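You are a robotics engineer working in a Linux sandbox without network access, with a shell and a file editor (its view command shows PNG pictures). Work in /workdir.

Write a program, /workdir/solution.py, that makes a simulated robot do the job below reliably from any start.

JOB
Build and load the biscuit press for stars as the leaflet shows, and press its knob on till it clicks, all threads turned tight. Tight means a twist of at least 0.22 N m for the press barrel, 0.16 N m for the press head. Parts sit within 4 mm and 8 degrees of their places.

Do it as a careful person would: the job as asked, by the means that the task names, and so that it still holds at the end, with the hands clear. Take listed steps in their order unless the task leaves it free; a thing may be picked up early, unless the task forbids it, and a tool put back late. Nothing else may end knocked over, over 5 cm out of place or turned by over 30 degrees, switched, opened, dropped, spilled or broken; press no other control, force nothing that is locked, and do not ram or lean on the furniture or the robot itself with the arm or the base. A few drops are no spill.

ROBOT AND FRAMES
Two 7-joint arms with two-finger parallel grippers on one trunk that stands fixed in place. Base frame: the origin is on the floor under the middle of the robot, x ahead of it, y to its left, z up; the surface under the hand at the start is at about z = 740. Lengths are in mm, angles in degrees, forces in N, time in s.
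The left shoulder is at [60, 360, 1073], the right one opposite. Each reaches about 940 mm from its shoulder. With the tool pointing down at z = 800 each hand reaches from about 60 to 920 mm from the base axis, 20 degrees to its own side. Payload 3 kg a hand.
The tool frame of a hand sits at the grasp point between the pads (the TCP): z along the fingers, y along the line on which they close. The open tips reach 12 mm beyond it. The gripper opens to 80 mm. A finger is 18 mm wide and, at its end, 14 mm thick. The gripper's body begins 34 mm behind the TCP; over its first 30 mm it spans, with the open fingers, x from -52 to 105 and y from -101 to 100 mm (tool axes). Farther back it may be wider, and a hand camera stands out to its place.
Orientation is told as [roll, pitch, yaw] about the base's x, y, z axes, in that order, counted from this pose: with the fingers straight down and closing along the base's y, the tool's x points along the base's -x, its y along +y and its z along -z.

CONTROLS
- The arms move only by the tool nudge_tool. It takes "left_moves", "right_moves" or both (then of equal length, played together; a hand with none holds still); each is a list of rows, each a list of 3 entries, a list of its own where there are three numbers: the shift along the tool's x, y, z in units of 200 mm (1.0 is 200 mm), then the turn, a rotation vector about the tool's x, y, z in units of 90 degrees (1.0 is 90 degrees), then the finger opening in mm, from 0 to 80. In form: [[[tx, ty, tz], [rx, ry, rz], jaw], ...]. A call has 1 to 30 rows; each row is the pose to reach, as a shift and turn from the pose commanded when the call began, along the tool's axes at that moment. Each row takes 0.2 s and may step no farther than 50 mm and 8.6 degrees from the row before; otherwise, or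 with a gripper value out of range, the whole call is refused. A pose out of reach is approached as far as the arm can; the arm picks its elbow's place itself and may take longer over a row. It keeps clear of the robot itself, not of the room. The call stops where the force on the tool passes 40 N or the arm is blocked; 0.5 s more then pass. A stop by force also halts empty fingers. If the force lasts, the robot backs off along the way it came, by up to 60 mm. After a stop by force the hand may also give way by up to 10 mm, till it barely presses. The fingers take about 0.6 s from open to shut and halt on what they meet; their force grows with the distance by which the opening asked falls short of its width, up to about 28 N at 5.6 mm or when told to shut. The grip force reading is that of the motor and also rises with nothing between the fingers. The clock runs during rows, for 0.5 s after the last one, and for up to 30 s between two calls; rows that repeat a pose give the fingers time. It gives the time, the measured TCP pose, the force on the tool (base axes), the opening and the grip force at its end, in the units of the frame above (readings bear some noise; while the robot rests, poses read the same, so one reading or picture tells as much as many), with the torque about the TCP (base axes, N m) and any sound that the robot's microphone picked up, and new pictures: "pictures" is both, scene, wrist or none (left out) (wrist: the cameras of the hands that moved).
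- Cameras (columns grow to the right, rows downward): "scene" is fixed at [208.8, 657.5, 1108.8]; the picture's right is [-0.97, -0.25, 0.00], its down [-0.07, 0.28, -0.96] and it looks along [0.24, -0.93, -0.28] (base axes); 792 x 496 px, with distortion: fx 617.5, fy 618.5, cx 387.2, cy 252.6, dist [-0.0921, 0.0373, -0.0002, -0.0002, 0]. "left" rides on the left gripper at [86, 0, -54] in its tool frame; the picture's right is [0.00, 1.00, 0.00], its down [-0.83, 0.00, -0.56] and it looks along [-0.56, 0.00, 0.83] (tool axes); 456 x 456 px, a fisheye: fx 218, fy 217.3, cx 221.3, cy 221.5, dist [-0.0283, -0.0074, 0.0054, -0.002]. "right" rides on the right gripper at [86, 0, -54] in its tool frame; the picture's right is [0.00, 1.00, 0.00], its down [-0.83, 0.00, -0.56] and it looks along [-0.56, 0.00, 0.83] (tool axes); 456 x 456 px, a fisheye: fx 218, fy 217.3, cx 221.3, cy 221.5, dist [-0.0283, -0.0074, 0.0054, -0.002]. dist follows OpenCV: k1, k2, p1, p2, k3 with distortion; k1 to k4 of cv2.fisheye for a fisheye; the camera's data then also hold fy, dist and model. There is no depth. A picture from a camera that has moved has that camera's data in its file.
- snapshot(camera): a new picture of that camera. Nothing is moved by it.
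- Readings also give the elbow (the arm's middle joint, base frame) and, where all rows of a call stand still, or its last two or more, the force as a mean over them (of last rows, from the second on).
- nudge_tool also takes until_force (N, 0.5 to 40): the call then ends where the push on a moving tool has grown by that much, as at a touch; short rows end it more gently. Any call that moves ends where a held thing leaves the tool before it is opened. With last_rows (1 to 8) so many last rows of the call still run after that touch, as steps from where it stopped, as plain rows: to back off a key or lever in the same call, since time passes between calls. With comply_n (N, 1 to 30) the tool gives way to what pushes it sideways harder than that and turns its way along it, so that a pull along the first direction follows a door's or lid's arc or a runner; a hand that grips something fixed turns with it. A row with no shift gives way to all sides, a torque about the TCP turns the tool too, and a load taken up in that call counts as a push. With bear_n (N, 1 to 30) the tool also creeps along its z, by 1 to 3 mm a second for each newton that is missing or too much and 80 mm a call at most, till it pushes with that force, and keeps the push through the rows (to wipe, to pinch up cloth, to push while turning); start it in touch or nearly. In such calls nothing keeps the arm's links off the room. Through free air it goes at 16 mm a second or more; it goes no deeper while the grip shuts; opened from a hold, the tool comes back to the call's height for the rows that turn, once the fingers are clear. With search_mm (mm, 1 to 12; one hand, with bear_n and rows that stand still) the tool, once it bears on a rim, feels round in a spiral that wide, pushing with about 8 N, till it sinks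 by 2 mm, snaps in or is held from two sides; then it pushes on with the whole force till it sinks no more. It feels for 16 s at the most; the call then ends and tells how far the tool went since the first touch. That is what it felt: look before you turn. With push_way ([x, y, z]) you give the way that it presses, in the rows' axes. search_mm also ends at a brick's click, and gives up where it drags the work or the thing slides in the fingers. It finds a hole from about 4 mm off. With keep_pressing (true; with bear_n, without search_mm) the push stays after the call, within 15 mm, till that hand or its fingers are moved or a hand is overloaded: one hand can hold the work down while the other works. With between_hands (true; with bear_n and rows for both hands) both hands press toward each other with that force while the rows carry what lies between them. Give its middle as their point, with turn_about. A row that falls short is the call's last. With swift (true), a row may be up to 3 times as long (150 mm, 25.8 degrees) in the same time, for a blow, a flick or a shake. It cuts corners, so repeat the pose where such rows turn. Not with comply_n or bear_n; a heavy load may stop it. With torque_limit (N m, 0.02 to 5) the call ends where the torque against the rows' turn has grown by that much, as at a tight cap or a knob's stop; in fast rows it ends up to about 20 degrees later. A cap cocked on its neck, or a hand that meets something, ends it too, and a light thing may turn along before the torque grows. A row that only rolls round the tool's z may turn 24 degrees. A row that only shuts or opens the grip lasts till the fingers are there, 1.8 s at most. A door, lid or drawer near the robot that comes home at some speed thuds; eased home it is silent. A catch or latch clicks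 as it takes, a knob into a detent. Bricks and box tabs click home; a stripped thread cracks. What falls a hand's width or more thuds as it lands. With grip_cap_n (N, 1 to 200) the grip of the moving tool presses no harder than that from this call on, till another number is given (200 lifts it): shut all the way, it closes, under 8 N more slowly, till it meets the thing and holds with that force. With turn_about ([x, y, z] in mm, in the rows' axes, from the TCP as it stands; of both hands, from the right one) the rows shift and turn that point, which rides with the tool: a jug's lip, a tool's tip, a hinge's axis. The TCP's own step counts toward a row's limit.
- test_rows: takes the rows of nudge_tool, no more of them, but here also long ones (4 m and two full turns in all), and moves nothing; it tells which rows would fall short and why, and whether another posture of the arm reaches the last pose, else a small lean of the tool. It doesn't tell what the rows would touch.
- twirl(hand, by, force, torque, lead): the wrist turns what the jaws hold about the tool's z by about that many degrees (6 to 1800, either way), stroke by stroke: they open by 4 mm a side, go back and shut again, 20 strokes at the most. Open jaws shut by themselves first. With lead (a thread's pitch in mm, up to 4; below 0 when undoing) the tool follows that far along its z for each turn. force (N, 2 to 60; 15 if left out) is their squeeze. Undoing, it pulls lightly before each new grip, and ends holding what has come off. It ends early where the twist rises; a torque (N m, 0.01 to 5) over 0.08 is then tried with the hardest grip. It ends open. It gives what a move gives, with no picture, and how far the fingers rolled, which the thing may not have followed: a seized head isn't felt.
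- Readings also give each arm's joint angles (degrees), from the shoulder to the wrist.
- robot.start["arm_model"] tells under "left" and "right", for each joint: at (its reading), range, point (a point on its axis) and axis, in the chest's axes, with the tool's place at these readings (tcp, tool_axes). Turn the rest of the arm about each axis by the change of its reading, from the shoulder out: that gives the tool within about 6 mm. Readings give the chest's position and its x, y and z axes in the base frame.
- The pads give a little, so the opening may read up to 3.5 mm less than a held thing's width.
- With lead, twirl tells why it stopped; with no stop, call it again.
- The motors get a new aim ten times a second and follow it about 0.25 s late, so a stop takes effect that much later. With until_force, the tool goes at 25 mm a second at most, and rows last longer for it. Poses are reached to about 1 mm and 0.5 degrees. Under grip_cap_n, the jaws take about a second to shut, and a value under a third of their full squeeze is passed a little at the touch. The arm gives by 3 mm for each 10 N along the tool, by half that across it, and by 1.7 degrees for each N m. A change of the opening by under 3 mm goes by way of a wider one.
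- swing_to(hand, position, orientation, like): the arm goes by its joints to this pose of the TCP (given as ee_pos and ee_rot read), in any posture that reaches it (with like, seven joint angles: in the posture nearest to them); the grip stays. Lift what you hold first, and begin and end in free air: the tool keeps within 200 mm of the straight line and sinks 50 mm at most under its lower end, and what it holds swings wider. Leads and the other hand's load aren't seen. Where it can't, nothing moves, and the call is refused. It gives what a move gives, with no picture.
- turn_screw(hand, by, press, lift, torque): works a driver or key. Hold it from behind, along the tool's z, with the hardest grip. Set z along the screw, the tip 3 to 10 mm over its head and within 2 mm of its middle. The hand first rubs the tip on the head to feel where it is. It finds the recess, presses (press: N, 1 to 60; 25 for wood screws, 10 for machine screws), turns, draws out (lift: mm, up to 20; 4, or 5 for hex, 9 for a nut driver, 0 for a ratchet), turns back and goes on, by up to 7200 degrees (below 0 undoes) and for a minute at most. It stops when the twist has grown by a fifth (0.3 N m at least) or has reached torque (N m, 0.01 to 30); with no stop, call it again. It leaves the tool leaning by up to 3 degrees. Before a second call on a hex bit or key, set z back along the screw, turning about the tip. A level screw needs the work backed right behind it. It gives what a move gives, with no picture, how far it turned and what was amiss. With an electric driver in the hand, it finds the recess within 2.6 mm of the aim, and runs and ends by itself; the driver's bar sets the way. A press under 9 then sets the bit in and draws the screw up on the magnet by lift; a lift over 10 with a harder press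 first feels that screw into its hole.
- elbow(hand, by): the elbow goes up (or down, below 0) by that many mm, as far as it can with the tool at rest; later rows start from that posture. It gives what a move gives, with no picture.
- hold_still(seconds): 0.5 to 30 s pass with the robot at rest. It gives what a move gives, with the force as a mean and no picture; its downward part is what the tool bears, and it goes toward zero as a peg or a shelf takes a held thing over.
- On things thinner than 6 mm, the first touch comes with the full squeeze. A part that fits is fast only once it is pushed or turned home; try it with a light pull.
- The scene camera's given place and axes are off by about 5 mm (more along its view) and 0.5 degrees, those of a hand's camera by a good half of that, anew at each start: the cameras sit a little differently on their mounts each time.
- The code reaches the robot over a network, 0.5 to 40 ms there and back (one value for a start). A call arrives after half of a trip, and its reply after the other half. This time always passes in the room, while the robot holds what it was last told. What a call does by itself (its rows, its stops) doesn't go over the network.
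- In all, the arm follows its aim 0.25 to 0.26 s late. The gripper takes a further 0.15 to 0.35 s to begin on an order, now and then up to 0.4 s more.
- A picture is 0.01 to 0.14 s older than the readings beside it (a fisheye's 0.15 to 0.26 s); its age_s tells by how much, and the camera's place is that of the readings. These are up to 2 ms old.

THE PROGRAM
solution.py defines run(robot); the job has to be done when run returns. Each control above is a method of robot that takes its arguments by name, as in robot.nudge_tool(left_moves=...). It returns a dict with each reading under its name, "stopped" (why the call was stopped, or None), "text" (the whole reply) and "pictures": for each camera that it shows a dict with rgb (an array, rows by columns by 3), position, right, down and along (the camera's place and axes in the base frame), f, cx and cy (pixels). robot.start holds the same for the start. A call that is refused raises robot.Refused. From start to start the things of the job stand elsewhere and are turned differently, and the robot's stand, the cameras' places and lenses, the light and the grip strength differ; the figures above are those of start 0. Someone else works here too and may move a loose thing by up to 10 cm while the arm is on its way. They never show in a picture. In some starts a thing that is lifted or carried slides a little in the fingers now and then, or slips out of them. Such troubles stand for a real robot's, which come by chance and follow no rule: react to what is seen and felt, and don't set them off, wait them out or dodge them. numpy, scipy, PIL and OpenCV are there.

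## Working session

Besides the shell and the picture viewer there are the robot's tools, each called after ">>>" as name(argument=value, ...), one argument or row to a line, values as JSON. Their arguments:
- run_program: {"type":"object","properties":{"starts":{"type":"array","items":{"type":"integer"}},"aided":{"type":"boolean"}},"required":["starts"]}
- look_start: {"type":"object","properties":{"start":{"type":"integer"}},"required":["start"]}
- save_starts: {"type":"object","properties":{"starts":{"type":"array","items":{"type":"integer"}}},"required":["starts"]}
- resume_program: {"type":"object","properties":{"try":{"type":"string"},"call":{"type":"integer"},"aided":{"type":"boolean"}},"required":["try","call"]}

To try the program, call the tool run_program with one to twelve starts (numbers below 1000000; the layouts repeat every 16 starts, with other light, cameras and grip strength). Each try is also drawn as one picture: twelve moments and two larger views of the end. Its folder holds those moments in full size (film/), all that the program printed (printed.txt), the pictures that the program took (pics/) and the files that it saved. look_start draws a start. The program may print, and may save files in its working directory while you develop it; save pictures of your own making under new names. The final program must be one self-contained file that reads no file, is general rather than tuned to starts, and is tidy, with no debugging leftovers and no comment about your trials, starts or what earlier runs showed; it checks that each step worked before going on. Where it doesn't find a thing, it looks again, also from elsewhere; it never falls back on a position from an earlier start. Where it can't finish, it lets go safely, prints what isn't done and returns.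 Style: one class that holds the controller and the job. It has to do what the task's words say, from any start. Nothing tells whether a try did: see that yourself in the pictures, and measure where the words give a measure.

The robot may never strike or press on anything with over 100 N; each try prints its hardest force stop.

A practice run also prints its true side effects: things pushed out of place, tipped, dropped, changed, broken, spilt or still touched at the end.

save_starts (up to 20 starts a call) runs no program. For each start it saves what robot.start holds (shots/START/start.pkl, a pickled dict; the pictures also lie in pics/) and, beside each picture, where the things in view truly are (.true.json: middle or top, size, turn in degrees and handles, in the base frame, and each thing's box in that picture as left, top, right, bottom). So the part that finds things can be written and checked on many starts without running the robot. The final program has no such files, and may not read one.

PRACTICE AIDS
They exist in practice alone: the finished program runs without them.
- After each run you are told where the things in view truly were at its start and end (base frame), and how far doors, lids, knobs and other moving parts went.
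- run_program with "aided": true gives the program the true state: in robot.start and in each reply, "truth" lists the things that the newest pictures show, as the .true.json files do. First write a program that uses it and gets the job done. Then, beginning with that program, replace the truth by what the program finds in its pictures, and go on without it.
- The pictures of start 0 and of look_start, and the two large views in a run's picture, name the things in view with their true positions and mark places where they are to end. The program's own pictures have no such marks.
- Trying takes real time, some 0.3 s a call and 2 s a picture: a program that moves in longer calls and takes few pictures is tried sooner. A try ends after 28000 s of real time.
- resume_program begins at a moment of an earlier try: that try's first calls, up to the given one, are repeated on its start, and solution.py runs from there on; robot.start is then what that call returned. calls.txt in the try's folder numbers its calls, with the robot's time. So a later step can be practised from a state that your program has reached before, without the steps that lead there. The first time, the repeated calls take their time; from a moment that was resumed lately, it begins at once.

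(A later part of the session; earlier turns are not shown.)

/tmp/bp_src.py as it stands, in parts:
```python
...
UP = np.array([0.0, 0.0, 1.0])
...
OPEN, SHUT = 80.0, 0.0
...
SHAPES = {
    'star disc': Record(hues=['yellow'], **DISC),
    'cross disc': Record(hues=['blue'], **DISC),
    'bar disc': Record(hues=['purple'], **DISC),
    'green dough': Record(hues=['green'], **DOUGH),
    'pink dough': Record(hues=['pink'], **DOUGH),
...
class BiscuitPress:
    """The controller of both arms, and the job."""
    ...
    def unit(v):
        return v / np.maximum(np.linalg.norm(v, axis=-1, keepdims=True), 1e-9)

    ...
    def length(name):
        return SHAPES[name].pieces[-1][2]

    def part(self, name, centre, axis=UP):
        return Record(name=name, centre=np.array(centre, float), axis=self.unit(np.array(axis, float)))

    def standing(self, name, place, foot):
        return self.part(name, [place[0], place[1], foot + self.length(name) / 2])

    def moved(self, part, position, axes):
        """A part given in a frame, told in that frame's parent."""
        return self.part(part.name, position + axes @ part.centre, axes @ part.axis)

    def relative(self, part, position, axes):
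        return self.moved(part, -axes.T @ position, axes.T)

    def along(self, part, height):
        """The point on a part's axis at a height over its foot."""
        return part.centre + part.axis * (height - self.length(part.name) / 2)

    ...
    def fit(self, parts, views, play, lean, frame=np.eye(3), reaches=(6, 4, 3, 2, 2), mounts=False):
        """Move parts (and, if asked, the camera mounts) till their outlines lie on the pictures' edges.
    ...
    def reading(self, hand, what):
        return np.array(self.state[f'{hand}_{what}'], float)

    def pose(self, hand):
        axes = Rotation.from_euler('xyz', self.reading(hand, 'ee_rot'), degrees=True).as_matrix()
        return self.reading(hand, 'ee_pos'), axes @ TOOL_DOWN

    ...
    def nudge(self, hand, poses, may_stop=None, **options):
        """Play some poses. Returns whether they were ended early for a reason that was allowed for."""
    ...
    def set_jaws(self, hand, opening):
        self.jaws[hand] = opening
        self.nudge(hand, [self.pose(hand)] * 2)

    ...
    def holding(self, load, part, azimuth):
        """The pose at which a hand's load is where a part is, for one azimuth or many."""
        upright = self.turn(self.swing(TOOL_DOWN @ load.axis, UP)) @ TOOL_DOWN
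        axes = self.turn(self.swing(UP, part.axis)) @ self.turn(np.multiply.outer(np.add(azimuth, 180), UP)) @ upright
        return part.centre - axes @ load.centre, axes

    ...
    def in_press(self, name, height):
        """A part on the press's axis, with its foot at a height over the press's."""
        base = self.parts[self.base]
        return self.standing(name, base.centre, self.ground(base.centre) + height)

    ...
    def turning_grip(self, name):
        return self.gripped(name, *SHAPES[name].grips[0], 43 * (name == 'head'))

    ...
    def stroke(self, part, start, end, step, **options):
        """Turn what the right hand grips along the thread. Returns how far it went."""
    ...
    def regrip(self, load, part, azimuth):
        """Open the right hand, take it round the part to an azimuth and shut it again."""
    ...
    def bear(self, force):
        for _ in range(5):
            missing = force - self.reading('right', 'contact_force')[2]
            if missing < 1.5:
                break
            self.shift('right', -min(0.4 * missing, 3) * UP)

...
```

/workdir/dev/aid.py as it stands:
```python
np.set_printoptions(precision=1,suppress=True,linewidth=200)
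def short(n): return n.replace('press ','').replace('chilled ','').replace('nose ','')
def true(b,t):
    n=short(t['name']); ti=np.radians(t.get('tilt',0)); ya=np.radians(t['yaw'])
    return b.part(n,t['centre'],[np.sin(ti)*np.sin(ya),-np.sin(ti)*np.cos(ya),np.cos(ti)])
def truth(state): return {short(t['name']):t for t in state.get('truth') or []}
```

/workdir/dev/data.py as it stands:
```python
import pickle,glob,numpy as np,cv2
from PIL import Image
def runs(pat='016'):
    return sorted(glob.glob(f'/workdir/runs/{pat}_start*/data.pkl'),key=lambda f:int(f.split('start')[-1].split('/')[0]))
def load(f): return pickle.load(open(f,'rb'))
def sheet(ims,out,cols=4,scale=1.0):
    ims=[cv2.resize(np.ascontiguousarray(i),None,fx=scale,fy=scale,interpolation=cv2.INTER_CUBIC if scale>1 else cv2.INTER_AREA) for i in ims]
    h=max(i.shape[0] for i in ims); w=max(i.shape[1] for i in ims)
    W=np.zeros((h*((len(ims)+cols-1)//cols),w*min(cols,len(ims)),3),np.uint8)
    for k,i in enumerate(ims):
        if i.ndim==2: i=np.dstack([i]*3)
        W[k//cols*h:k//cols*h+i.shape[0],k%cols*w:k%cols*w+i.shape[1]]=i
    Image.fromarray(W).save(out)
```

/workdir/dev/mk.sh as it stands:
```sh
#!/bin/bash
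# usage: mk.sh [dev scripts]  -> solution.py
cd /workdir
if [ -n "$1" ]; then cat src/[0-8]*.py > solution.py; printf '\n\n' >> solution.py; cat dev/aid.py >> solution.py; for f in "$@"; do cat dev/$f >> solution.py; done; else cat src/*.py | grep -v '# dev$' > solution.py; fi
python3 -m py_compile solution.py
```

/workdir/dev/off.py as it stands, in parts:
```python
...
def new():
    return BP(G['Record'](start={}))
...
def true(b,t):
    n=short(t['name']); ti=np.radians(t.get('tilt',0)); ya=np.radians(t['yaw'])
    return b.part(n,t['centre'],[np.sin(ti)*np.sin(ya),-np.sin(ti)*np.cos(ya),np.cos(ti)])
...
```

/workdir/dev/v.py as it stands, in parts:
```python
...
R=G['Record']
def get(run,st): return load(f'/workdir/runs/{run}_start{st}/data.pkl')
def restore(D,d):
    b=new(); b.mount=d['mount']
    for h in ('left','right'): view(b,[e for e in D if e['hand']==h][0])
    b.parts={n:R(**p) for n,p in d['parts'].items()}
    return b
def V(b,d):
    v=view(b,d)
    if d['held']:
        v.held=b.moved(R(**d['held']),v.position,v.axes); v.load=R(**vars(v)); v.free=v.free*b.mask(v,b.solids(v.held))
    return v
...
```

```bash
cd /workdir/runs; echo == 7; sed -n '/screw_barrel/,/add GREEN/p' 028_start7/log.txt | cut -c1-230 | head -70; echo == 8;  sed -n '/screw_barrel/,/add GREEN/p' 028_start8/log.txt | cut -c1-170 | head -60
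```

```text
== 7
 117   219 screw_barrel 
 126   233   grasp  w49.6
 129   238   stroke 314->184 went 130 z858.1 F[ 2.3 -0.6  8. ] Mz -0.01 0.02
 140   255   stroke 314->184 went 130 z856.0 F[ 0.7 -2.8  9.1] Mz 0.04 0.02
 151   273   stroke 314->184 went 130 z855.4 F[2.  0.1 8. ] Mz 0.02 -0.04
 160   289   stroke 314->184 went 130 z854.8 F[ 1.8 -1.4 10.2] Mz 0.04 0.01
 169   305   stroke 314->184 went 130 z853.9 F[ 1.3 -1.5  5.3] Mz 0.05 0.03
 176   319   stroke 314->184 went 130 z852.3 F[ 2.  -0.8  6.8] Mz 0.07 0.00
 176   319   workplace [ 590.2 -120.5  802. ]
       slid [-0.8  0.9 -0.1] 0.19
 180   328   check_load load [-1.4  1.2 18.2] t0/1
 193   346   grasp left c10 az-85 slant75 w80 w56.7
 194   347   stroke 319->318 went 1 z923.0 F[ 0.3  0.1 -2.4] Mz 0.20 -0.20
 195   348   stroke 318->316 went 2 z923.0 F[-0.2  0.7 -1.7] Mz 0.22 -0.26
 196   348   stroke 316->315 went 1 z922.6 F[-0.4 -0.4 -1.2] Mz 0.33 -0.33
 197   349   stroke 315->314 went 2 z922.6 F[-1.1  0.6 -0.8] Mz 0.40 -0.43
 197   349   tighten turned 6
 201   358 set_down 
       slid [ 0.2  0.3 -0.5] 0.24
 203   361   check_load load [-1.8  0.2 18.8] t0/1
   !! 206 short right 6 0 [ 593.8 -119.9  869.7] [-0.1, 0.1, 132.9] [1.8, 24.7, 22.6, 119.6, -15.2, 38.2, -98.4] stopped in row 1 (right hand): the force on the tool passed its limit at 42 N (the readings are from after the stop);
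Trying again: the right arm was stopped in row 1 (right hand): the force on the tool passed its limit at 42 N (the readings are from after the stop); the commanded pose is now the measured one
 206   364 set_down 
       slid [-0.4 -0.1 -0.3] 0.19
 209   369   check_load load [ 0.9  0.6 17.8] t0/1
   !! 213 short right 7 0 [501.7 -79.9 869.3] [-0.1, -0.3, 30.2] [19.4, 15.1, 12.5, 133.2, -6.3, 31.9, 6.7] stopped in row 1 (right hand): the force on the tool passed its limit at 49 N (the readings are from after the stop); th
Trying again: the right arm was stopped in row 1 (right hand): the force on the tool passed its limit at 49 N (the readings are from after the stop); the commanded pose is now the measured one
 213   373 set_down 
       slid [ 0.4 -0.1  0.1] 0.19
 215   374   check_load load [ 1.1  1.5 16.6] t0/0
   !! 219 short right 3 0 [501.9 -80.3 865.8] [-0.1, -0.4, 30.1] [19.4, 15.5, 12.5, 133.2, -6.6, 31.4, 7.0] stopped in row 1 (right hand): the force on the tool passed its limit at 40 N (the readings are from after the stop); th
Trying again: the right arm was stopped in row 1 (right hand): the force on the tool passed its limit at 40 N (the readings are from after the stop); the commanded pose is now the measured one
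 219   379 set_down 
       slid [ 0.1  0.2 -0. ] 0.19
 221   381   check_load load [ 1.8  1.6 14.1] t0/0
 229   388 screw_barrel 
       sight body [-2.6 -2.5  0. ] 0.2
 243   408   grasp  w49.1
 243   408   workplace [497.9 -82.6 802. ]
       slid [-0.4  0.9 -0.5] 0.49
 246   412   check_load load [-0.6 -1.3  0.9] t0/1
 260   431   grasp left c5 az-85 slant75 w80 w56.8
 261   432   stroke 317->316 went 1 z922.4 F[-0.7  0.3  0.1] Mz 0.40 -0.47
 261   432   tighten turned 1
 265   441 set_down 
       slid [ 0.3  0.4 -0.5] 0.58
 267   443   check_load load [-1.5 -1.   0.5] t0/0
 275   453 add GREEN DOUGH
== 8
 122   229 screw_barrel 
 131   243   grasp  w48.8
 135   249   stroke 323->193 went 130 z857.8 F[1.9 0.5 8.2] Mz 0.00 0.02
 144   264   stroke 323->193 went 130 z856.4 F[2.1 0.7 7.8] Mz 0.03 0.02
 154   280   stroke 323->193 went 130 z854.3 F[0.1 2.  8.9] Mz -0.01 0.02
Trying again: the fingers lost the barrel
 160   292 screw_barrel 
       sight barrel [-0.3 -0.2 -0. ] 0.02
 173   310   locate ring [596.6  25.8 753.2] m0.56 [0.6 0.8 1.2] t1/0
       sight barrel [-2.4  0.5 -0. ] 0.16
 181   320   locate ring [596.9  25.9 752.6] m0.54 [0.9 0.9 0.6] t1/0
       sight barrel [-3.3 -0.3 -0. ] 0.12
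 189   331   locate ring [596.8  26.  752.7] m0.55 [0.8 1.  0.7] t2/0
Trying again: the press does not stand as it should
 190   333 screw_barrel 
       sight barrel [-2.5  0.6 -0. ] 0.15
 198   342   locate ring [597.   25.8 752.4] m0.54 [1.  0.8 0.4] t2/0
       sight barrel [-2.6  0.6 -0. ] 0.16
 206   353   locate ring [598.4  27.  755.4] m0.44 [2.4 2.  3.4] t11/0
       sight barrel [-1.8 -1.6 -0. ] 0.11
 214   363   locate ring [597.   25.9 752.4] m0.56 [1.  0.9 0.4] t2/0
Trying again: the press does not stand as it should
 215   365 screw_barrel 
       sight barrel [-3.1 -0.2 -0. ] 0.13
 223   375   locate ring [596.7  25.8 752.9] m0.56 [0.7 0.8 0.9] t1/0
       sight barrel [-2.1  0.5 -0. ] 0.15
 231   385   locate ring [595.7  25.5 754.9] m0.51 [-0.3  0.5  2.9] t1/0
       sight barrel [-2.9 -2.3  0. ] 0.25
 247   406   grasp  w49.2
 250   411   stroke 325->195 went 130 z858.6 F[1.6 0.5 6.5] Mz 0.01 0.02
 262   429   stroke 325->195 went 130 z855.6 F[-0.6 -0.1  7.4] Mz -0.02 0.00
 274   446   stroke 325->195 went 130 z855.5 F[ 3.5 -1.5  7.8] Mz 0.03 -0.01
 283   462   stroke 325->195 went 130 z855.4 F[ 0.7 -1.2  7.4] Mz 0.00 -0.01
 291   477   stroke 325->195 went 130 z853.1 F[ 0.1 -0.1  9.6] Mz 0.12 0.01
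 302   494   stroke 325->195 went 130 z853.6 F[ 0.7 -0.5 10.8] Mz 0.05 0.02
 302   494   workplace [600. -20. 802.]
       slid [ 0.6 -1.   0.8] 0.53
 306   502   check_load load [ 1.3  1.6 -0.2] t0/0
 320   520   grasp left c4 az-85 slant75 w80 w57.3
 321   521   stroke 317->316 went 1 z923.3 F[-2.  -0.1 -0.1] Mz 0.32 -0.32
 322   522   stroke 316->315 went 1 z923.0 F[-1.7  0.3  0.1] Mz 0.34 -0.39
 323   523   stroke 315->314 went 1 z923.3 F[-2.7 -0.6 -0.5] Mz 0.48 -0.47
 323   523   tighten turned 4
 327   532 set_down 
       slid [-0.1 -0.3  0.1] 0.53
 329   534   check_load load [ 1.5  1.  -0.1] t0/1
 337   544 add GREEN DOUGH
```

```bash
cd /workdir/runs; sed -n '150,162p' 028_start8/calls.txt; ls 028_start8 028_start8/film; cat ../dev/mv.py
```

```text
150 274.4 s nudge_tool
151 275.1 s nudge_tool
152 275.8 s nudge_tool
153 276.5 s nudge_tool
154 280.4 s nudge_tool
155 282.1 s nudge_tool
156 286.6 s nudge_tool
157 287.4 s nudge_tool
158 288.9 s nudge_tool
159 290.2 s nudge_tool
160 291.7 s nudge_tool
161 294.8 s nudge_tool
162 296.1 s nudge_tool
028_start8:
calls.txt
data.pkl
film
film.png
log.txt
pics
printed.txt
solution.py

028_start8/film:
00_0s.png
01_39s.png
02_73s.png
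03_119s.png
04_178s.png
05_255s.png
06_318s.png
07_440s.png
08_605s.png
09_749s.png
10_877s.png
11_1021s.png
"""mv.py run starts... : moves of things that were not in a hand"""
from v import *
def moves(run,st):
    D=get(run,st); last={}; out=[]; touched=set()
    for d in D:
        if d['held']: touched.add(d['held']['name'])
        for t in d['truth'] or []:
            n=short(t['name']); c=np.array(t['centre'])
            if n in last and np.linalg.norm(c-last[n][0])>3.5 and n not in touched: out.append('%s %d-%d %s->%s t%d'%(n,last[n][1],d['n'],last[n][0].astype(int).tolist(),c.astype(int).tolist(),t.get('tilt',0)))
            last[n]=c,d['n']
    return out
if __name__=='__main__':
  for st in sys.argv[2:]: print(st,'; '.join(moves(sys.argv[1],st)))
```

View /workdir/runs/028_start5/film.png

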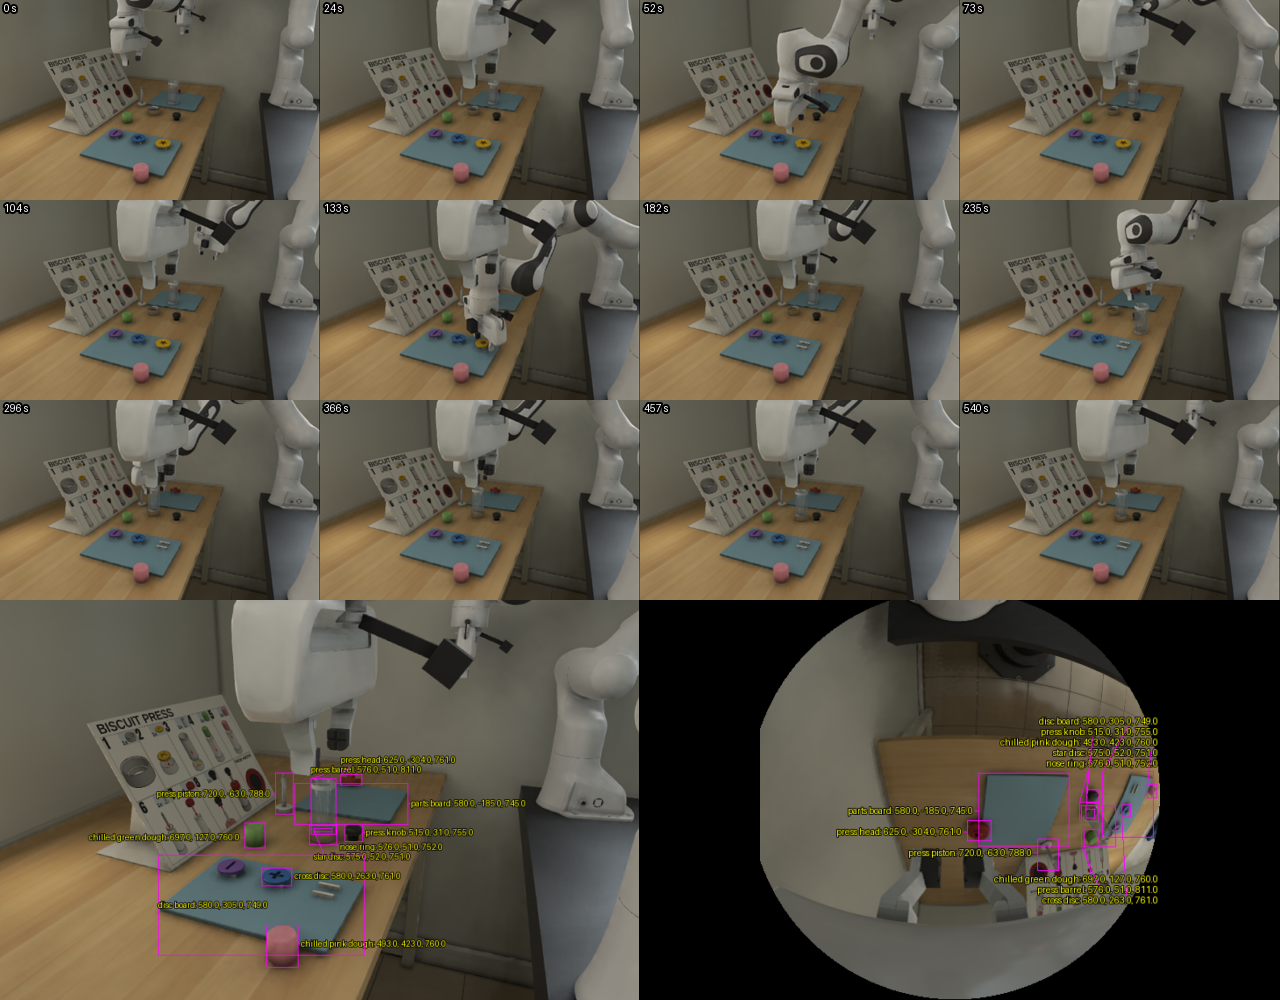

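```bash
cd /workdir; cat > dev/r1.py <<'EOF'


def run(robot):
    b=BiscuitPress(robot); b.jaws['right']=SHUT
    def show(tag):
        s=b.state; T=truth(robot.snapshot(camera='right'))
        print(tag,s['right_ee_pos'],s['right_ee_rot'],s['right_width'],s['right_contact_force'],[(n,T[n]['centre'],T[n]['tilt'],T[n]['yaw']) for n in ('ring','barrel') if n in T])
    show('start')
    load=b.turning_grip('barrel'); part=b.moved(load,*b.pose('right')); part.axis=UP
    b.set_jaws('right',64); show('open')
    for a0,a1 in ((193,236),(236,280),(280,323)):
        b.nudge('right',[b.holding(load,part,a) for a in np.linspace(a0,a1,8)]); show('round')
    b.set_jaws('right',SHUT); show('shut')
EOF
dev/mk.sh r1.py; python3 - <<'EOF'
import pickle,numpy as np
D=pickle.load(open('/workdir/runs/028_start8/data.pkl','rb'))
for d in D:
    if 110<d['n']<170: print(d['n'],d['tag'][-30:],np.round(d['pos'],1),{n:np.round(d['parts'][n]['centre'],1).tolist() for n in ('ring','barrel') if n in d['parts']},[(t['name'],t['centre'],t['tilt']) for t in d['truth'] if 'ring' in t['name'] or 'barrel' in t['name']])
EOF
```

```text
120 /add/inspect [620.5  56.8 925.2] {'ring': [624.6, 5.1, 752.0], 'barrel': [623.3, 5.3, 815.0]} [('nose ring', [623.0, 4.0, 752.0], 0), ('press barrel', [623.0, 4.0, 815.0], 0)]
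122 /add/inspect [669.7 -19.5 924.4] {'ring': [624.6, 5.1, 752.0], 'barrel': [623.3, 5.3, 815.0]} [('nose ring', [623.0, 4.0, 752.0], 0), ('press barrel', [623.0, 4.0, 815.0], 0)]
125 /screw_barrel/grasp [622.5   5.7 909.2] {'ring': [623.3, 5.3, 752.0], 'barrel': [600.2, 22.9, 815.0]} [('nose ring', [623.0, 4.0, 752.0], 0), ('press barrel', [623.0, 4.0, 815.0], 0)]
163 /screw_barrel [621.8  56.6 924.9] {'ring': [623.3, 5.3, 752.0], 'barrel': [600.2, 22.9, 815.0]} [('nose ring', [596.0, 25.0, 752.0], 0), ('press barrel', [596.0, 25.0, 813.0], 0)]
165 /screw_barrel [670.4 -20.  924.8] {'ring': [623.3, 5.3, 752.0], 'barrel': [600.2, 22.9, 815.0]} [('nose ring', [596.0, 25.0, 752.0], 0), ('press barrel', [596.0, 25.0, 813.0], 0)]
167 /screw_barrel/locate [619.9  57.4 919.4] {'ring': [623.3, 5.3, 752.0], 'barrel': [600.2, 22.9, 815.0]} [('nose ring', [596.0, 25.0, 752.0], 0), ('press barrel', [596.0, 25.0, 813.0], 0)]
169 /screw_barrel/locate [669.4 -18.8 919.4] {'ring': [623.3, 5.3, 752.0], 'barrel': [600.2, 22.9, 815.0]} [('nose ring', [596.0, 25.0, 752.0], 0), ('press barrel', [596.0, 25.0, 813.0], 0)]
```

>>> resume_program(
  try="028_start8",
  call=154,
  aided=true,
)

```text
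start 8: the program ran to its end; ended at 290 s after 11 calls; force stops 0; side effects: none; picture: runs/029_start8/film.png
truly, at the start (base frame, mm): nose ring middle [623.0, 4.0, 752.0], turned -109.0 degrees; star disc middle [540.0, 113.0, 761.0], turned 90.0 degrees; chilled green dough middle [717.0, 12.0, 760.0], turned -4.0 degrees; chilled pink dough middle [604.0, 208.0, 770.0], turned 131.0 degrees; press piston middle [483.0, -35.0, 788.0], turned 127.0 degrees; press barrel middle [674.0, -121.0, 795.0], turned 166.0 degrees; press head middle [529.0, -466.0, 759.0], turned 144.0 degrees; press knob middle [748.0, -190.0, 755.0], turned -48.0 degrees; cross disc middle [630.0, 113.0, 761.0], turned 90.0 degrees; disc board middle [630.0, 155.0, 749.0], turned -90.0 degrees; parts board middle [625.0, -339.0, 745.0], turned -91.0 degrees; bar disc middle [720.0, 113.0, 761.0], turned 90.0 degrees
truly, at the end (base frame, mm): nose ring middle [594.0, 24.0, 752.0], turned -149.0 degrees; star disc middle [593.0, 24.0, 751.0], turned 80.0 degrees; chilled green dough middle [717.0, 12.0, 760.0], turned -4.0 degrees; chilled pink dough middle [604.0, 208.0, 770.0], turned 131.0 degrees; press piston middle [483.0, -35.0, 788.0], turned 127.0 degrees; press barrel middle [594.0, 24.0, 813.0], turned -160.0 degrees; press head middle [529.0, -466.0, 759.0], turned 144.0 degrees; press knob middle [748.0, -190.0, 755.0], turned -48.0 degrees; cross disc middle [630.0, 113.0, 761.0], turned 90.0 degrees; bar disc middle [720.0, 113.0, 761.0], turned 90.0 degrees; disc board middle [630.0, 155.0, 749.0], turned -90.0 degrees; press leaflet middle [928.0, -74.0, 873.0], turned -98.0 degrees; parts board middle [625.0, -339.0, 745.0], turned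 -91.0 degrees
start [621.3, 4.1, 854.4] [-0.5, -1.0, 13.1] 46.7 [-0.3, 2.2, 8.6] [('ring', [636.0, 8.0, 752.0], 0, -157.0), ('barrel', [636.0, 8.0, 812.0], 0, -168.0)]
open [621.2, 3.8, 854.4] [-0.5, -0.9, 13.0] 63.5 [0.3, 1.0, 0.0] [('ring', [636.0, 7.0, 752.0], 0, -157.0), ('barrel', [636.0, 7.0, 813.0], 0, -168.0)]
round [621.6, 2.8, 849.7] [0.2, 0.2, 56.0] 63.8 [-0.3, -0.6, 0.3] [('ring', [636.0, 10.0, 752.0], 0, -155.0), ('barrel', [636.0, 10.0, 813.0], 0, -166.0)]
round [622.0, 4.3, 854.2] [-0.1, 0.4, 100.0] 63.8 [-0.2, -0.7, -0.3] [('ring', [629.0, 25.0, 752.0], 1, -136.0), ('barrel', [628.0, 25.0, 813.0], 1, -147.0)]
round [622.4, 3.9, 854.6] [-0.3, -0.3, 142.9] 63.8 [0.7, 0.7, -0.1] [('ring', [617.0, 31.0, 754.0], 5, -127.0), ('barrel', [612.0, 33.0, 815.0], 5, -138.0)]
shut [622.4, 3.6, 854.9] [0.0, -0.2, 142.8] 0.1 [-0.4, 0.9, -0.8] [('ring', [594.0, 24.0, 752.0], 0, -149.0), ('barrel', [594.0, 24.0, 813.0], 0, -160.0)]
```

```bash
cd /workdir; cat > dev/r1.py <<'EOF'


def run(robot):
    b=BiscuitPress(robot); b.jaws['right']=SHUT
    def show(tag):
        s=b.state; T=truth(robot.snapshot(camera='right')); p,R=b.pose('right')
        t=T['barrel']; top=b.along(true(b,t),99)
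        print(tag,np.array(s['right_ee_pos']),s['right_ee_rot'][:2],s['right_width'],s['right_contact_force'],'in tool',R.T@(top-p),t['tilt'],T['ring']['centre'],t['yaw']-T['ring']['yaw'])
    show('start')
    b.parts['ring']=b.standing('ring',[623.3,5.3],740); turned=130
    sj=b.set_jaws
    def set_jaws(h,o):
        if o==SHUT: show(' round')
        sj(h,o)
    b.set_jaws=set_jaws
    for k in range(3):
        barrel=b.in_press('barrel',20-3*turned/360)
        b.regrip(b.turning_grip('barrel'),barrel,323); show(' shut')
        b.bear(10)
        for a in (323,280,236): b.stroke(barrel,a,a-43.3,8); show('  turn')
        turned+=130
        if b.reading('right','width')<47.5: break
EOF
dev/mk.sh r1.py
```

```text
(no output)
```

>>> resume_program(
  try="028_start8",
  call=135,
  aided=true,
)

```text
start 8: the program crashed; ended at 275 s after 23 calls; force stops 0; side effects: none; picture: runs/030_start8/film.png
truly, at the start (base frame, mm): nose ring middle [623.0, 4.0, 752.0], turned -109.0 degrees; star disc middle [540.0, 113.0, 761.0], turned 90.0 degrees; chilled green dough middle [717.0, 12.0, 760.0], turned -4.0 degrees; chilled pink dough middle [604.0, 208.0, 770.0], turned 131.0 degrees; press piston middle [483.0, -35.0, 788.0], turned 127.0 degrees; press barrel middle [674.0, -121.0, 795.0], turned 166.0 degrees; press head middle [529.0, -466.0, 759.0], turned 144.0 degrees; press knob middle [748.0, -190.0, 755.0], turned -48.0 degrees; cross disc middle [630.0, 113.0, 761.0], turned 90.0 degrees; disc board middle [630.0, 155.0, 749.0], turned -90.0 degrees; parts board middle [625.0, -339.0, 745.0], turned -91.0 degrees; bar disc middle [720.0, 113.0, 761.0], turned 90.0 degrees
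truly, at the end (base frame, mm): nose ring middle [591.0, 26.0, 752.0], turned -116.0 degrees; star disc middle [590.0, 26.0, 751.0], turned 112.0 degrees; chilled green dough middle [717.0, 12.0, 760.0], turned -4.0 degrees; chilled pink dough middle [604.0, 208.0, 770.0], turned 131.0 degrees; press piston middle [483.0, -35.0, 788.0], turned 127.0 degrees; press barrel middle [591.0, 26.0, 813.0], turned -37.0 degrees; press head middle [529.0, -466.0, 759.0], turned 144.0 degrees; press knob middle [748.0, -190.0, 755.0], turned -48.0 degrees; cross disc middle [630.0, 113.0, 761.0], turned 90.0 degrees; bar disc middle [720.0, 113.0, 761.0], turned 90.0 degrees; disc board middle [630.0, 155.0, 749.0], turned -90.0 degrees; press leaflet middle [928.0, -74.0, 873.0], turned -98.0 degrees; parts board middle [625.0, -339.0, 745.0], turned -91.0 degrees
start [626.9   5.3 858. ] [-0.2, -0.9] 48.9 [1.7, 0.7, 9.1] in tool [-2.6 -0.4  0. ] 1 [629.0, 7.0, 752.0] 172.0
 round [623.2   5.  858.3] [-0.2, 0.2] 63.7 [-0.7, -0.2, -0.1] in tool [-7.2 -5.8  0.3] 0 [621.0, 14.0, 752.0] 172.0
 shut [623.3   5.1 858.5] [-0.2, 0.2] 48.8 [0.3, 0.4, 0.6] in tool [-6.4 -0.8  0.5] 1 [618.0, 10.0, 752.0] 172.0
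  turn [623.7   6.4 857.7] [0.3, 0.1] 48.8 [-1.8, 0.9, 11.5] in tool [-6.6 -0.4 -0.3] 0 [622.0, 13.0, 752.0] 138.0
  turn [625.    5.9 857.6] [0.3, -0.1] 48.8 [0.6, 0.6, 10.8] in tool [-7.3  0.1  0.6] 0 [629.0, 12.0, 752.0] 109.0
  turn [625.3   4.9 857.4] [0.2, -0.5] 48.8 [1.5, 0.7, 9.4] in tool [-7.   0.5  0.5] 0 [633.0, 7.0, 752.0] 79.0
 round [623.2   5.1 856.7] [0.0, 0.2] 63.7 [-0.8, -0.5, 0.0] in tool [-21.1  -7.8  -0.4] 0 [611.0, 24.0, 752.0] 79.0
Traceback (most recent call last):
  File "solution.py", line 1397, in run
    b.regrip(b.turning_grip('barrel'),barrel,323); show(' shut')
    ~~~~~~~~^^^^^^^^^^^^^^^^^^^^^^^^^^^^^^^^^^^^^
  File "solution.py", line 1132, in regrip
    raise LookupError(f'the fingers lost the {part.name}')
LookupError: the fingers lost the barrel
```

```bash
cd /workdir/dev; cat off.py; python3 v.py 028 5 101:held:228 135:held:228 101 && cp /tmp/o.png /tmp/o1.png; python3 v.py 028 7 180:held:228 246:held:228 180; python3 -c "
from PIL import Image
a,b=Image.open('/tmp/o1.png'),Image.open('/tmp/o.png'); c=Image.new('RGB',(a.width,a.height*2)); c.paste(a,(0,0)); c.paste(b,(0,a.height)); c.save('/tmp/o.png')"
```

```text
import sys,glob,pickle,time,numpy as np,cv2
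sys.path.insert(0,'/workdir/dev')
from data import *
from base import ori
def build(pat='[0-8]*'):
    src=''.join(open(f).read() for f in sorted(glob.glob('/workdir/src/'+pat+'.py')))
    open('/tmp/bp_src.py','w').write(src); G={}; exec(compile(src,'/tmp/bp_src.py','exec'),G); return G
G=build(); BP=G['BiscuitPress']; UP=G['UP']; SHAPES=G['SHAPES']
def short(n): return n.replace('press ','').replace('chilled ','').replace('nose ','')
def new():
    return BP(G['Record'](start={}))
def view(b,d):
    v=b.read_picture(d['hand'],d['pic'],np.array(d['pos'],float),ori(*d['rot']),d['width']); v.tag=d['tag']; v.truth={short(t['name']):t for t in d['truth'] or []}; return v
def true(b,t):
    n=short(t['name']); ti=np.radians(t.get('tilt',0)); ya=np.radians(t['yaw'])
    return b.part(n,t['centre'],[np.sin(ti)*np.sin(ya),-np.sin(ti)*np.cos(ya),np.cos(ti)])
def draw(b,v,parts,centre=None,size=120,scale=4,gain=1.4,ed=True):
    c=b.project(v,parts[0].centre if centre is None else centre)
    M=np.array([[scale,0,(size/2-c[0])*scale],[0,scale,(size/2-c[1])*scale]])
    im=cv2.warpAffine(np.clip(v.picture['rgb']*gain*(0.6+0.4*v.free[...,None]),0,255).astype(np.uint8),M,(size*scale,size*scale),flags=cv2.INTER_CUBIC)
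    for p in parts:
        e=b.edges(p,v,2)
        if not len(e.points): continue
        for u in b.project(v,e.points)@M[:,:2].T+M[:,2]: cv2.circle(im,tuple(np.round(u).astype(int)),1,(0,255,255),-1)
        if ed:
          for u,w in zip(b.project(v,e.points+e.normals*e.shift[:,None])@M[:,:2].T+M[:,2],e.weight): cv2.circle(im,tuple(np.round(u).astype(int)),1,(int(100+155*w),0,int(255*w)),-1)
    return im
np.set_printoptions(precision=1,suppress=True,linewidth=200)
```

View /tmp/o.png

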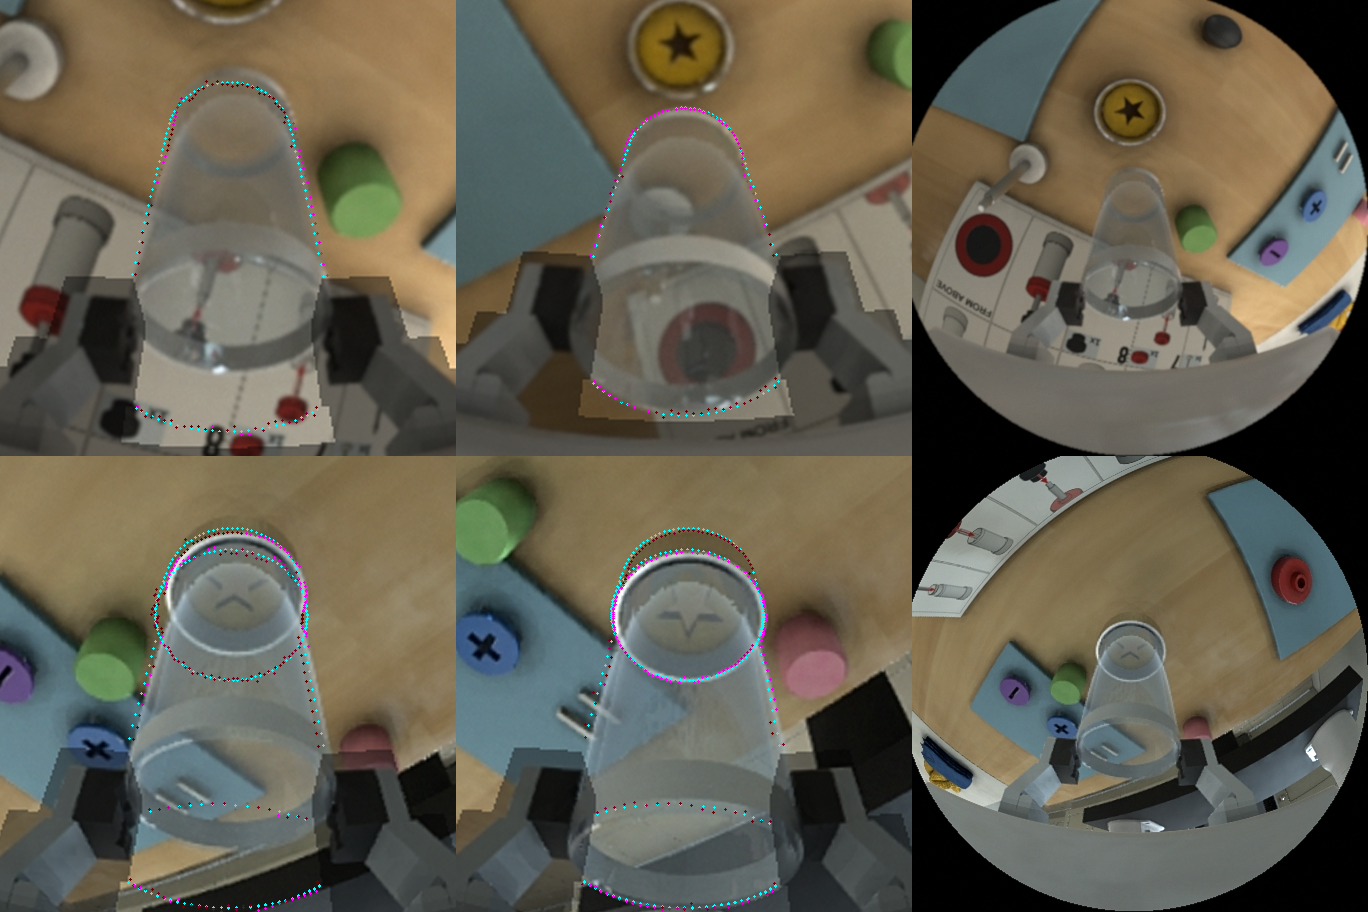

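```bash
cd /workdir/dev; ls ../runs/*/data.pkl | tr '\n' ' '; cat > h3.py <<'EOF'
from v import *
from itertools import product
import copy
def cases(runs):
    for f in sorted(sum([glob.glob(f'/workdir/runs/{r}_start*/data.pkl') for r in runs],[])):
        D=load(f)
        for d in D:
            if d['held'] and d['tag'].endswith('check_load') and d['truth']: yield f.split('/')[-2],D,d
def search(b,v,load):
    fits=[]; down=b.unit(v.axes.T@-UP*[1,0,1])
    offs=[np.array([x,0,z]) for x,z in product(np.arange(-7.5,8,2.5),repeat=2)]+[down*k+np.cross(down,[0,s,0]) for k in np.arange(10,23,2.5) for s in (-2.5,0,2.5)]
    for o in offs:
        guess=b.moved(b.part(load.name,load.centre+o,load.axis),v.position,v.axes)
        seen=b.fit([guess],[v.load],(0.6,0.4,0.6),0.5,v.axes,(4,3,2))[0]
        slid=b.relative(seen,v.position,v.axes); d=np.linalg.norm(slid.centre-load.centre)
        fits.append((seen.match-0.03*min(d,4),slid,seen.match))
    return max(fits,key=lambda f:f[0])
if __name__=='__main__':
  VAR={'barrel':[[],[(25,110,0),(25,0,0)],[(25,110,0),(25,100,0),(25,10,0),(25,0,0)]],'body':[[(29,24,1),(25,124,1)],[(29,24,1),(25,124,1),(25,114,0)]]}
  for nm,D,d in cases(['027','028']):
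    name=d['held']['name']
    if name not in VAR: continue
    b=restore(D,d); v=V(b,d); T=v.truth.get('barrel')
    if not T: continue
    t=true(b,T); t.axis*=np.sign(t.axis[2]); ld=R(**d['held']); out=[]
    for rims in VAR[name]:
        SHAPES[name].rims=rims
        s,sl,m=search(b,v,ld); p=b.moved(sl,v.position,v.axes)
        e=v.axes.T@(b.along(p,b.length(name)-55)-t.centre); out.append('%s m%.2f'%(e,m))
    print(nm,d['n'],name,'prior',v.axes.T@(b.along(v.held,b.length(name)-55)-t.centre),*out,sep=' | ',flush=True)
EOF
time python3 h3.py
```

```text
../runs/016_start1/data.pkl ../runs/016_start2/data.pkl ../runs/016_start3/data.pkl ../runs/016_start4/data.pkl ../runs/018_start1/data.pkl ../runs/018_start2/data.pkl ../runs/018_start5/data.pkl ../runs/018_start7/data.pkl ../runs/018_start8/data.pkl ../runs/018_start9/data.pkl ../runs/019_start0/data.pkl ../runs/020_start0/data.pkl ../runs/021_start0/data.pkl ../runs/022_start0/data.pkl ../runs/023_start0/data.pkl ../runs/025_start0/data.pkl ../runs/026_start0/data.pkl ../runs/027_start1/data.pkl ../runs/027_start2/data.pkl ../runs/027_start3/data.pkl ../runs/027_start4/data.pkl ../runs/027_start5/data.pkl ../runs/027_start6/data.pkl ../runs/028_start1/data.pkl ../runs/028_start2/data.pkl ../runs/028_start20/data.pkl ../runs/028_start25/data.pkl ../runs/028_start5/data.pkl ../runs/028_start7/data.pkl ../runs/028_start8/data.pkl ../runs/028_start9/data.pkl 028_start1 | 108 | barrel | prior | [ 0.5  0.  -0.1] | [ 0.  -1.2  0.1] m0.38 | [-0.4 -1.1  1.5] m0.40 | [ 0.1 -1.3  0.1] m0.33
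028_start1 | 187 | body | prior | [-0.9 -0.3  0.7] | [ 3.4 -0.4 -1.3] m0.48 | [ 2.6 -0.3 -1.3] m0.40
028_start1 | 212 | body | prior | [ 3.2  0.7 -1.7] | [ 3.9  0.6 -1.7] m0.51 | [ 3.1  0.6 -1.5] m0.43
028_start2 | 140 | barrel | prior | [0.3 0.3 0.2] | [0.3 0.3 0.1] m0.27 | [0.1 0.3 0.2] m0.25 | [0.1 0.4 0.3] m0.20
028_start2 | 196 | barrel | prior | [-1.5 -0.6 -0.4] | [-1.1 -0.2 -0.8] m0.39 | [-1.2 -0.2 -0.8] m0.36 | [-1.1 -0.3 -0.6] m0.31
028_start2 | 307 | body | prior | [-1.5  0.1 -1.5] | [-1.  -0.2 -0.4] m0.58 | [-0.4 -0.2 -0.7] m0.51
028_start2 | 336 | body | prior | [-0.9 -0.4 -0.2] | [-2.3 -0.5 -0.3] m0.43 | [-2.3 -0.5 -0.1] m0.36
028_start20 | 111 | barrel | prior | [ 1.  -0.6  0.3] | [-1.  -0.3  0.2] m0.28 | [-1.2 -0.3  0.4] m0.31 | [-1.  -0.3  0.4] m0.27
028_start20 | 197 | body | prior | [ 1.5 -0.6  1.7] | [ 1.7  0.7 -0.3] m0.58 | [ 1.8  0.8 -0.3] m0.53
028_start20 | 240 | body | prior | [ 1.6  1.5 -0.4] | [2.1 0.8 0.3] m0.53 | [1.8 0.8 0.4] m0.46
028_start25 | 108 | barrel | prior | [-0.7  0.5  0.2] | [-2.   0.9  0.7] m0.22 | [-0.5  0.9  6.8] m0.27 | [-2.4  0.9  0.6] m0.25
028_start25 | 119 | barrel | prior | [-2.3  0.8  0.5] | [-2.3  1.1  0.6] m0.26 | [-2.3  1.   0.8] m0.25 | [-2.5  1.2  0.9] m0.29
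028_start25 | 172 | barrel | prior | [-1.9  1.6  1.8] | [-1.6  1.8  1.3] m0.25 | [-3.3  1.9 -0.3] m0.31 | [-2.1  1.8  1.2] m0.27
028_start25 | 327 | body | prior | [-0.8 -0.5  1.6] | [-1.2  0.3  1.2] m0.45 | [-1.1  0.3  0.5] m0.44
028_start25 | 353 | body | prior | [-1.7  0.9  0.9] | [-1.3  1.3  0.4] m0.58 | [-1.7  1.2  0.5] m0.51
028_start5 | 101 | barrel | prior | [ -1.   -1.3 -18.1] | [-0.6 -0.3 -3. ] m0.39 | [-1.5 -0.2  2. ] m0.39 | [-1.5 -0.2  1.5] m0.32
028_start5 | 107 | barrel | prior | [ 5.8 -0.1 -9.9] | [  0.3  -0.5 -17.5] m0.27 | [  0.3  -0.4 -17.2] m0.27 | [  5.6  -0.1 -10.5] m0.11
028_start5 | 135 | barrel | prior | [ 1.3 -0.   0.5] | [ 1.2 -0.4  0.8] m0.41 | [ 1.4 -0.5  1. ] m0.41 | [ 1.2 -0.5  1.1] m0.34
028_start7 | 104 | barrel | prior | [ 1.9 -0.2  1. ] | [ 1.5 -0.5  0.8] m0.48 | [ 1.6 -0.5  1. ] m0.45 | [ 1.5 -0.5  1.1] m0.41
028_start7 | 180 | body | prior | [ -0.4  -0.2 -18.1] | [ 0.1  1.1 -0.8] m0.51 | [-0.   1.1 -0.5] m0.50
028_start7 | 203 | body | prior | [ -1.8   1.1 -18.3] | [ 0.1  1.3 -1.1] m0.53 | [-0.1  1.3 -0.7] m0.48
028_start7 | 209 | body | prior | [ -0.5   0.2 -17.6] | [ 1.4 -0.4 -0. ] m0.50 | [ 1.3 -0.4  0. ] m0.49
028_start7 | 215 | body | prior | [ -2.    0.9 -16.7] | [0.8 0.2 0.8] m0.52 | [0.8 0.2 0.8] m0.50
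028_start7 | 221 | body | prior | [ -2.4   0.4 -14. ] | [ 0.7 -0.3  0.4] m0.46 | [ 0.8 -0.3  0.2] m0.45
028_start7 | 246 | body | prior | [ 0.5  0.1 -0.4] | [ 0.2  1.  -0.9] m0.52 | [ 0.3  1.  -0.9] m0.46
028_start7 | 267 | body | prior | [0.1 0.7 0. ] | [ 0.4  1.1 -0.5] m0.60 | [ 0.6  1.1 -0.5] m0.53
028_start8 | 108 | barrel | prior | [-0.9  0.6  0.2] | [-1.7  1.   0.2] m0.43 | [-2.5  0.9  2.3] m0.47 | [-2.   0.9  0.8] m0.43
028_start8 | 306 | body | prior | [ 0.1  0.1 -0.6] | [ 0.6 -0.9  0.2] m0.57 | [ 0.4 -1.1  0.2] m0.53
028_start8 | 329 | body | prior | [ 0.2 -1.6 -0. ] | [ 0.2 -2.   0.1] m0.54 | [-0.2 -1.8  0.2] m0.49
028_start9 | 134 | barrel | prior | [-2.6 -0.1 -0.4] | [-2.4 -0.5  0. ] m0.25 | [-2.5 -0.6  0. ] m0.27 | [-2.7 -0.5 -0.2] m0.22
real	1m12.133s
user	1m4.896s
sys	0m0.886s
```

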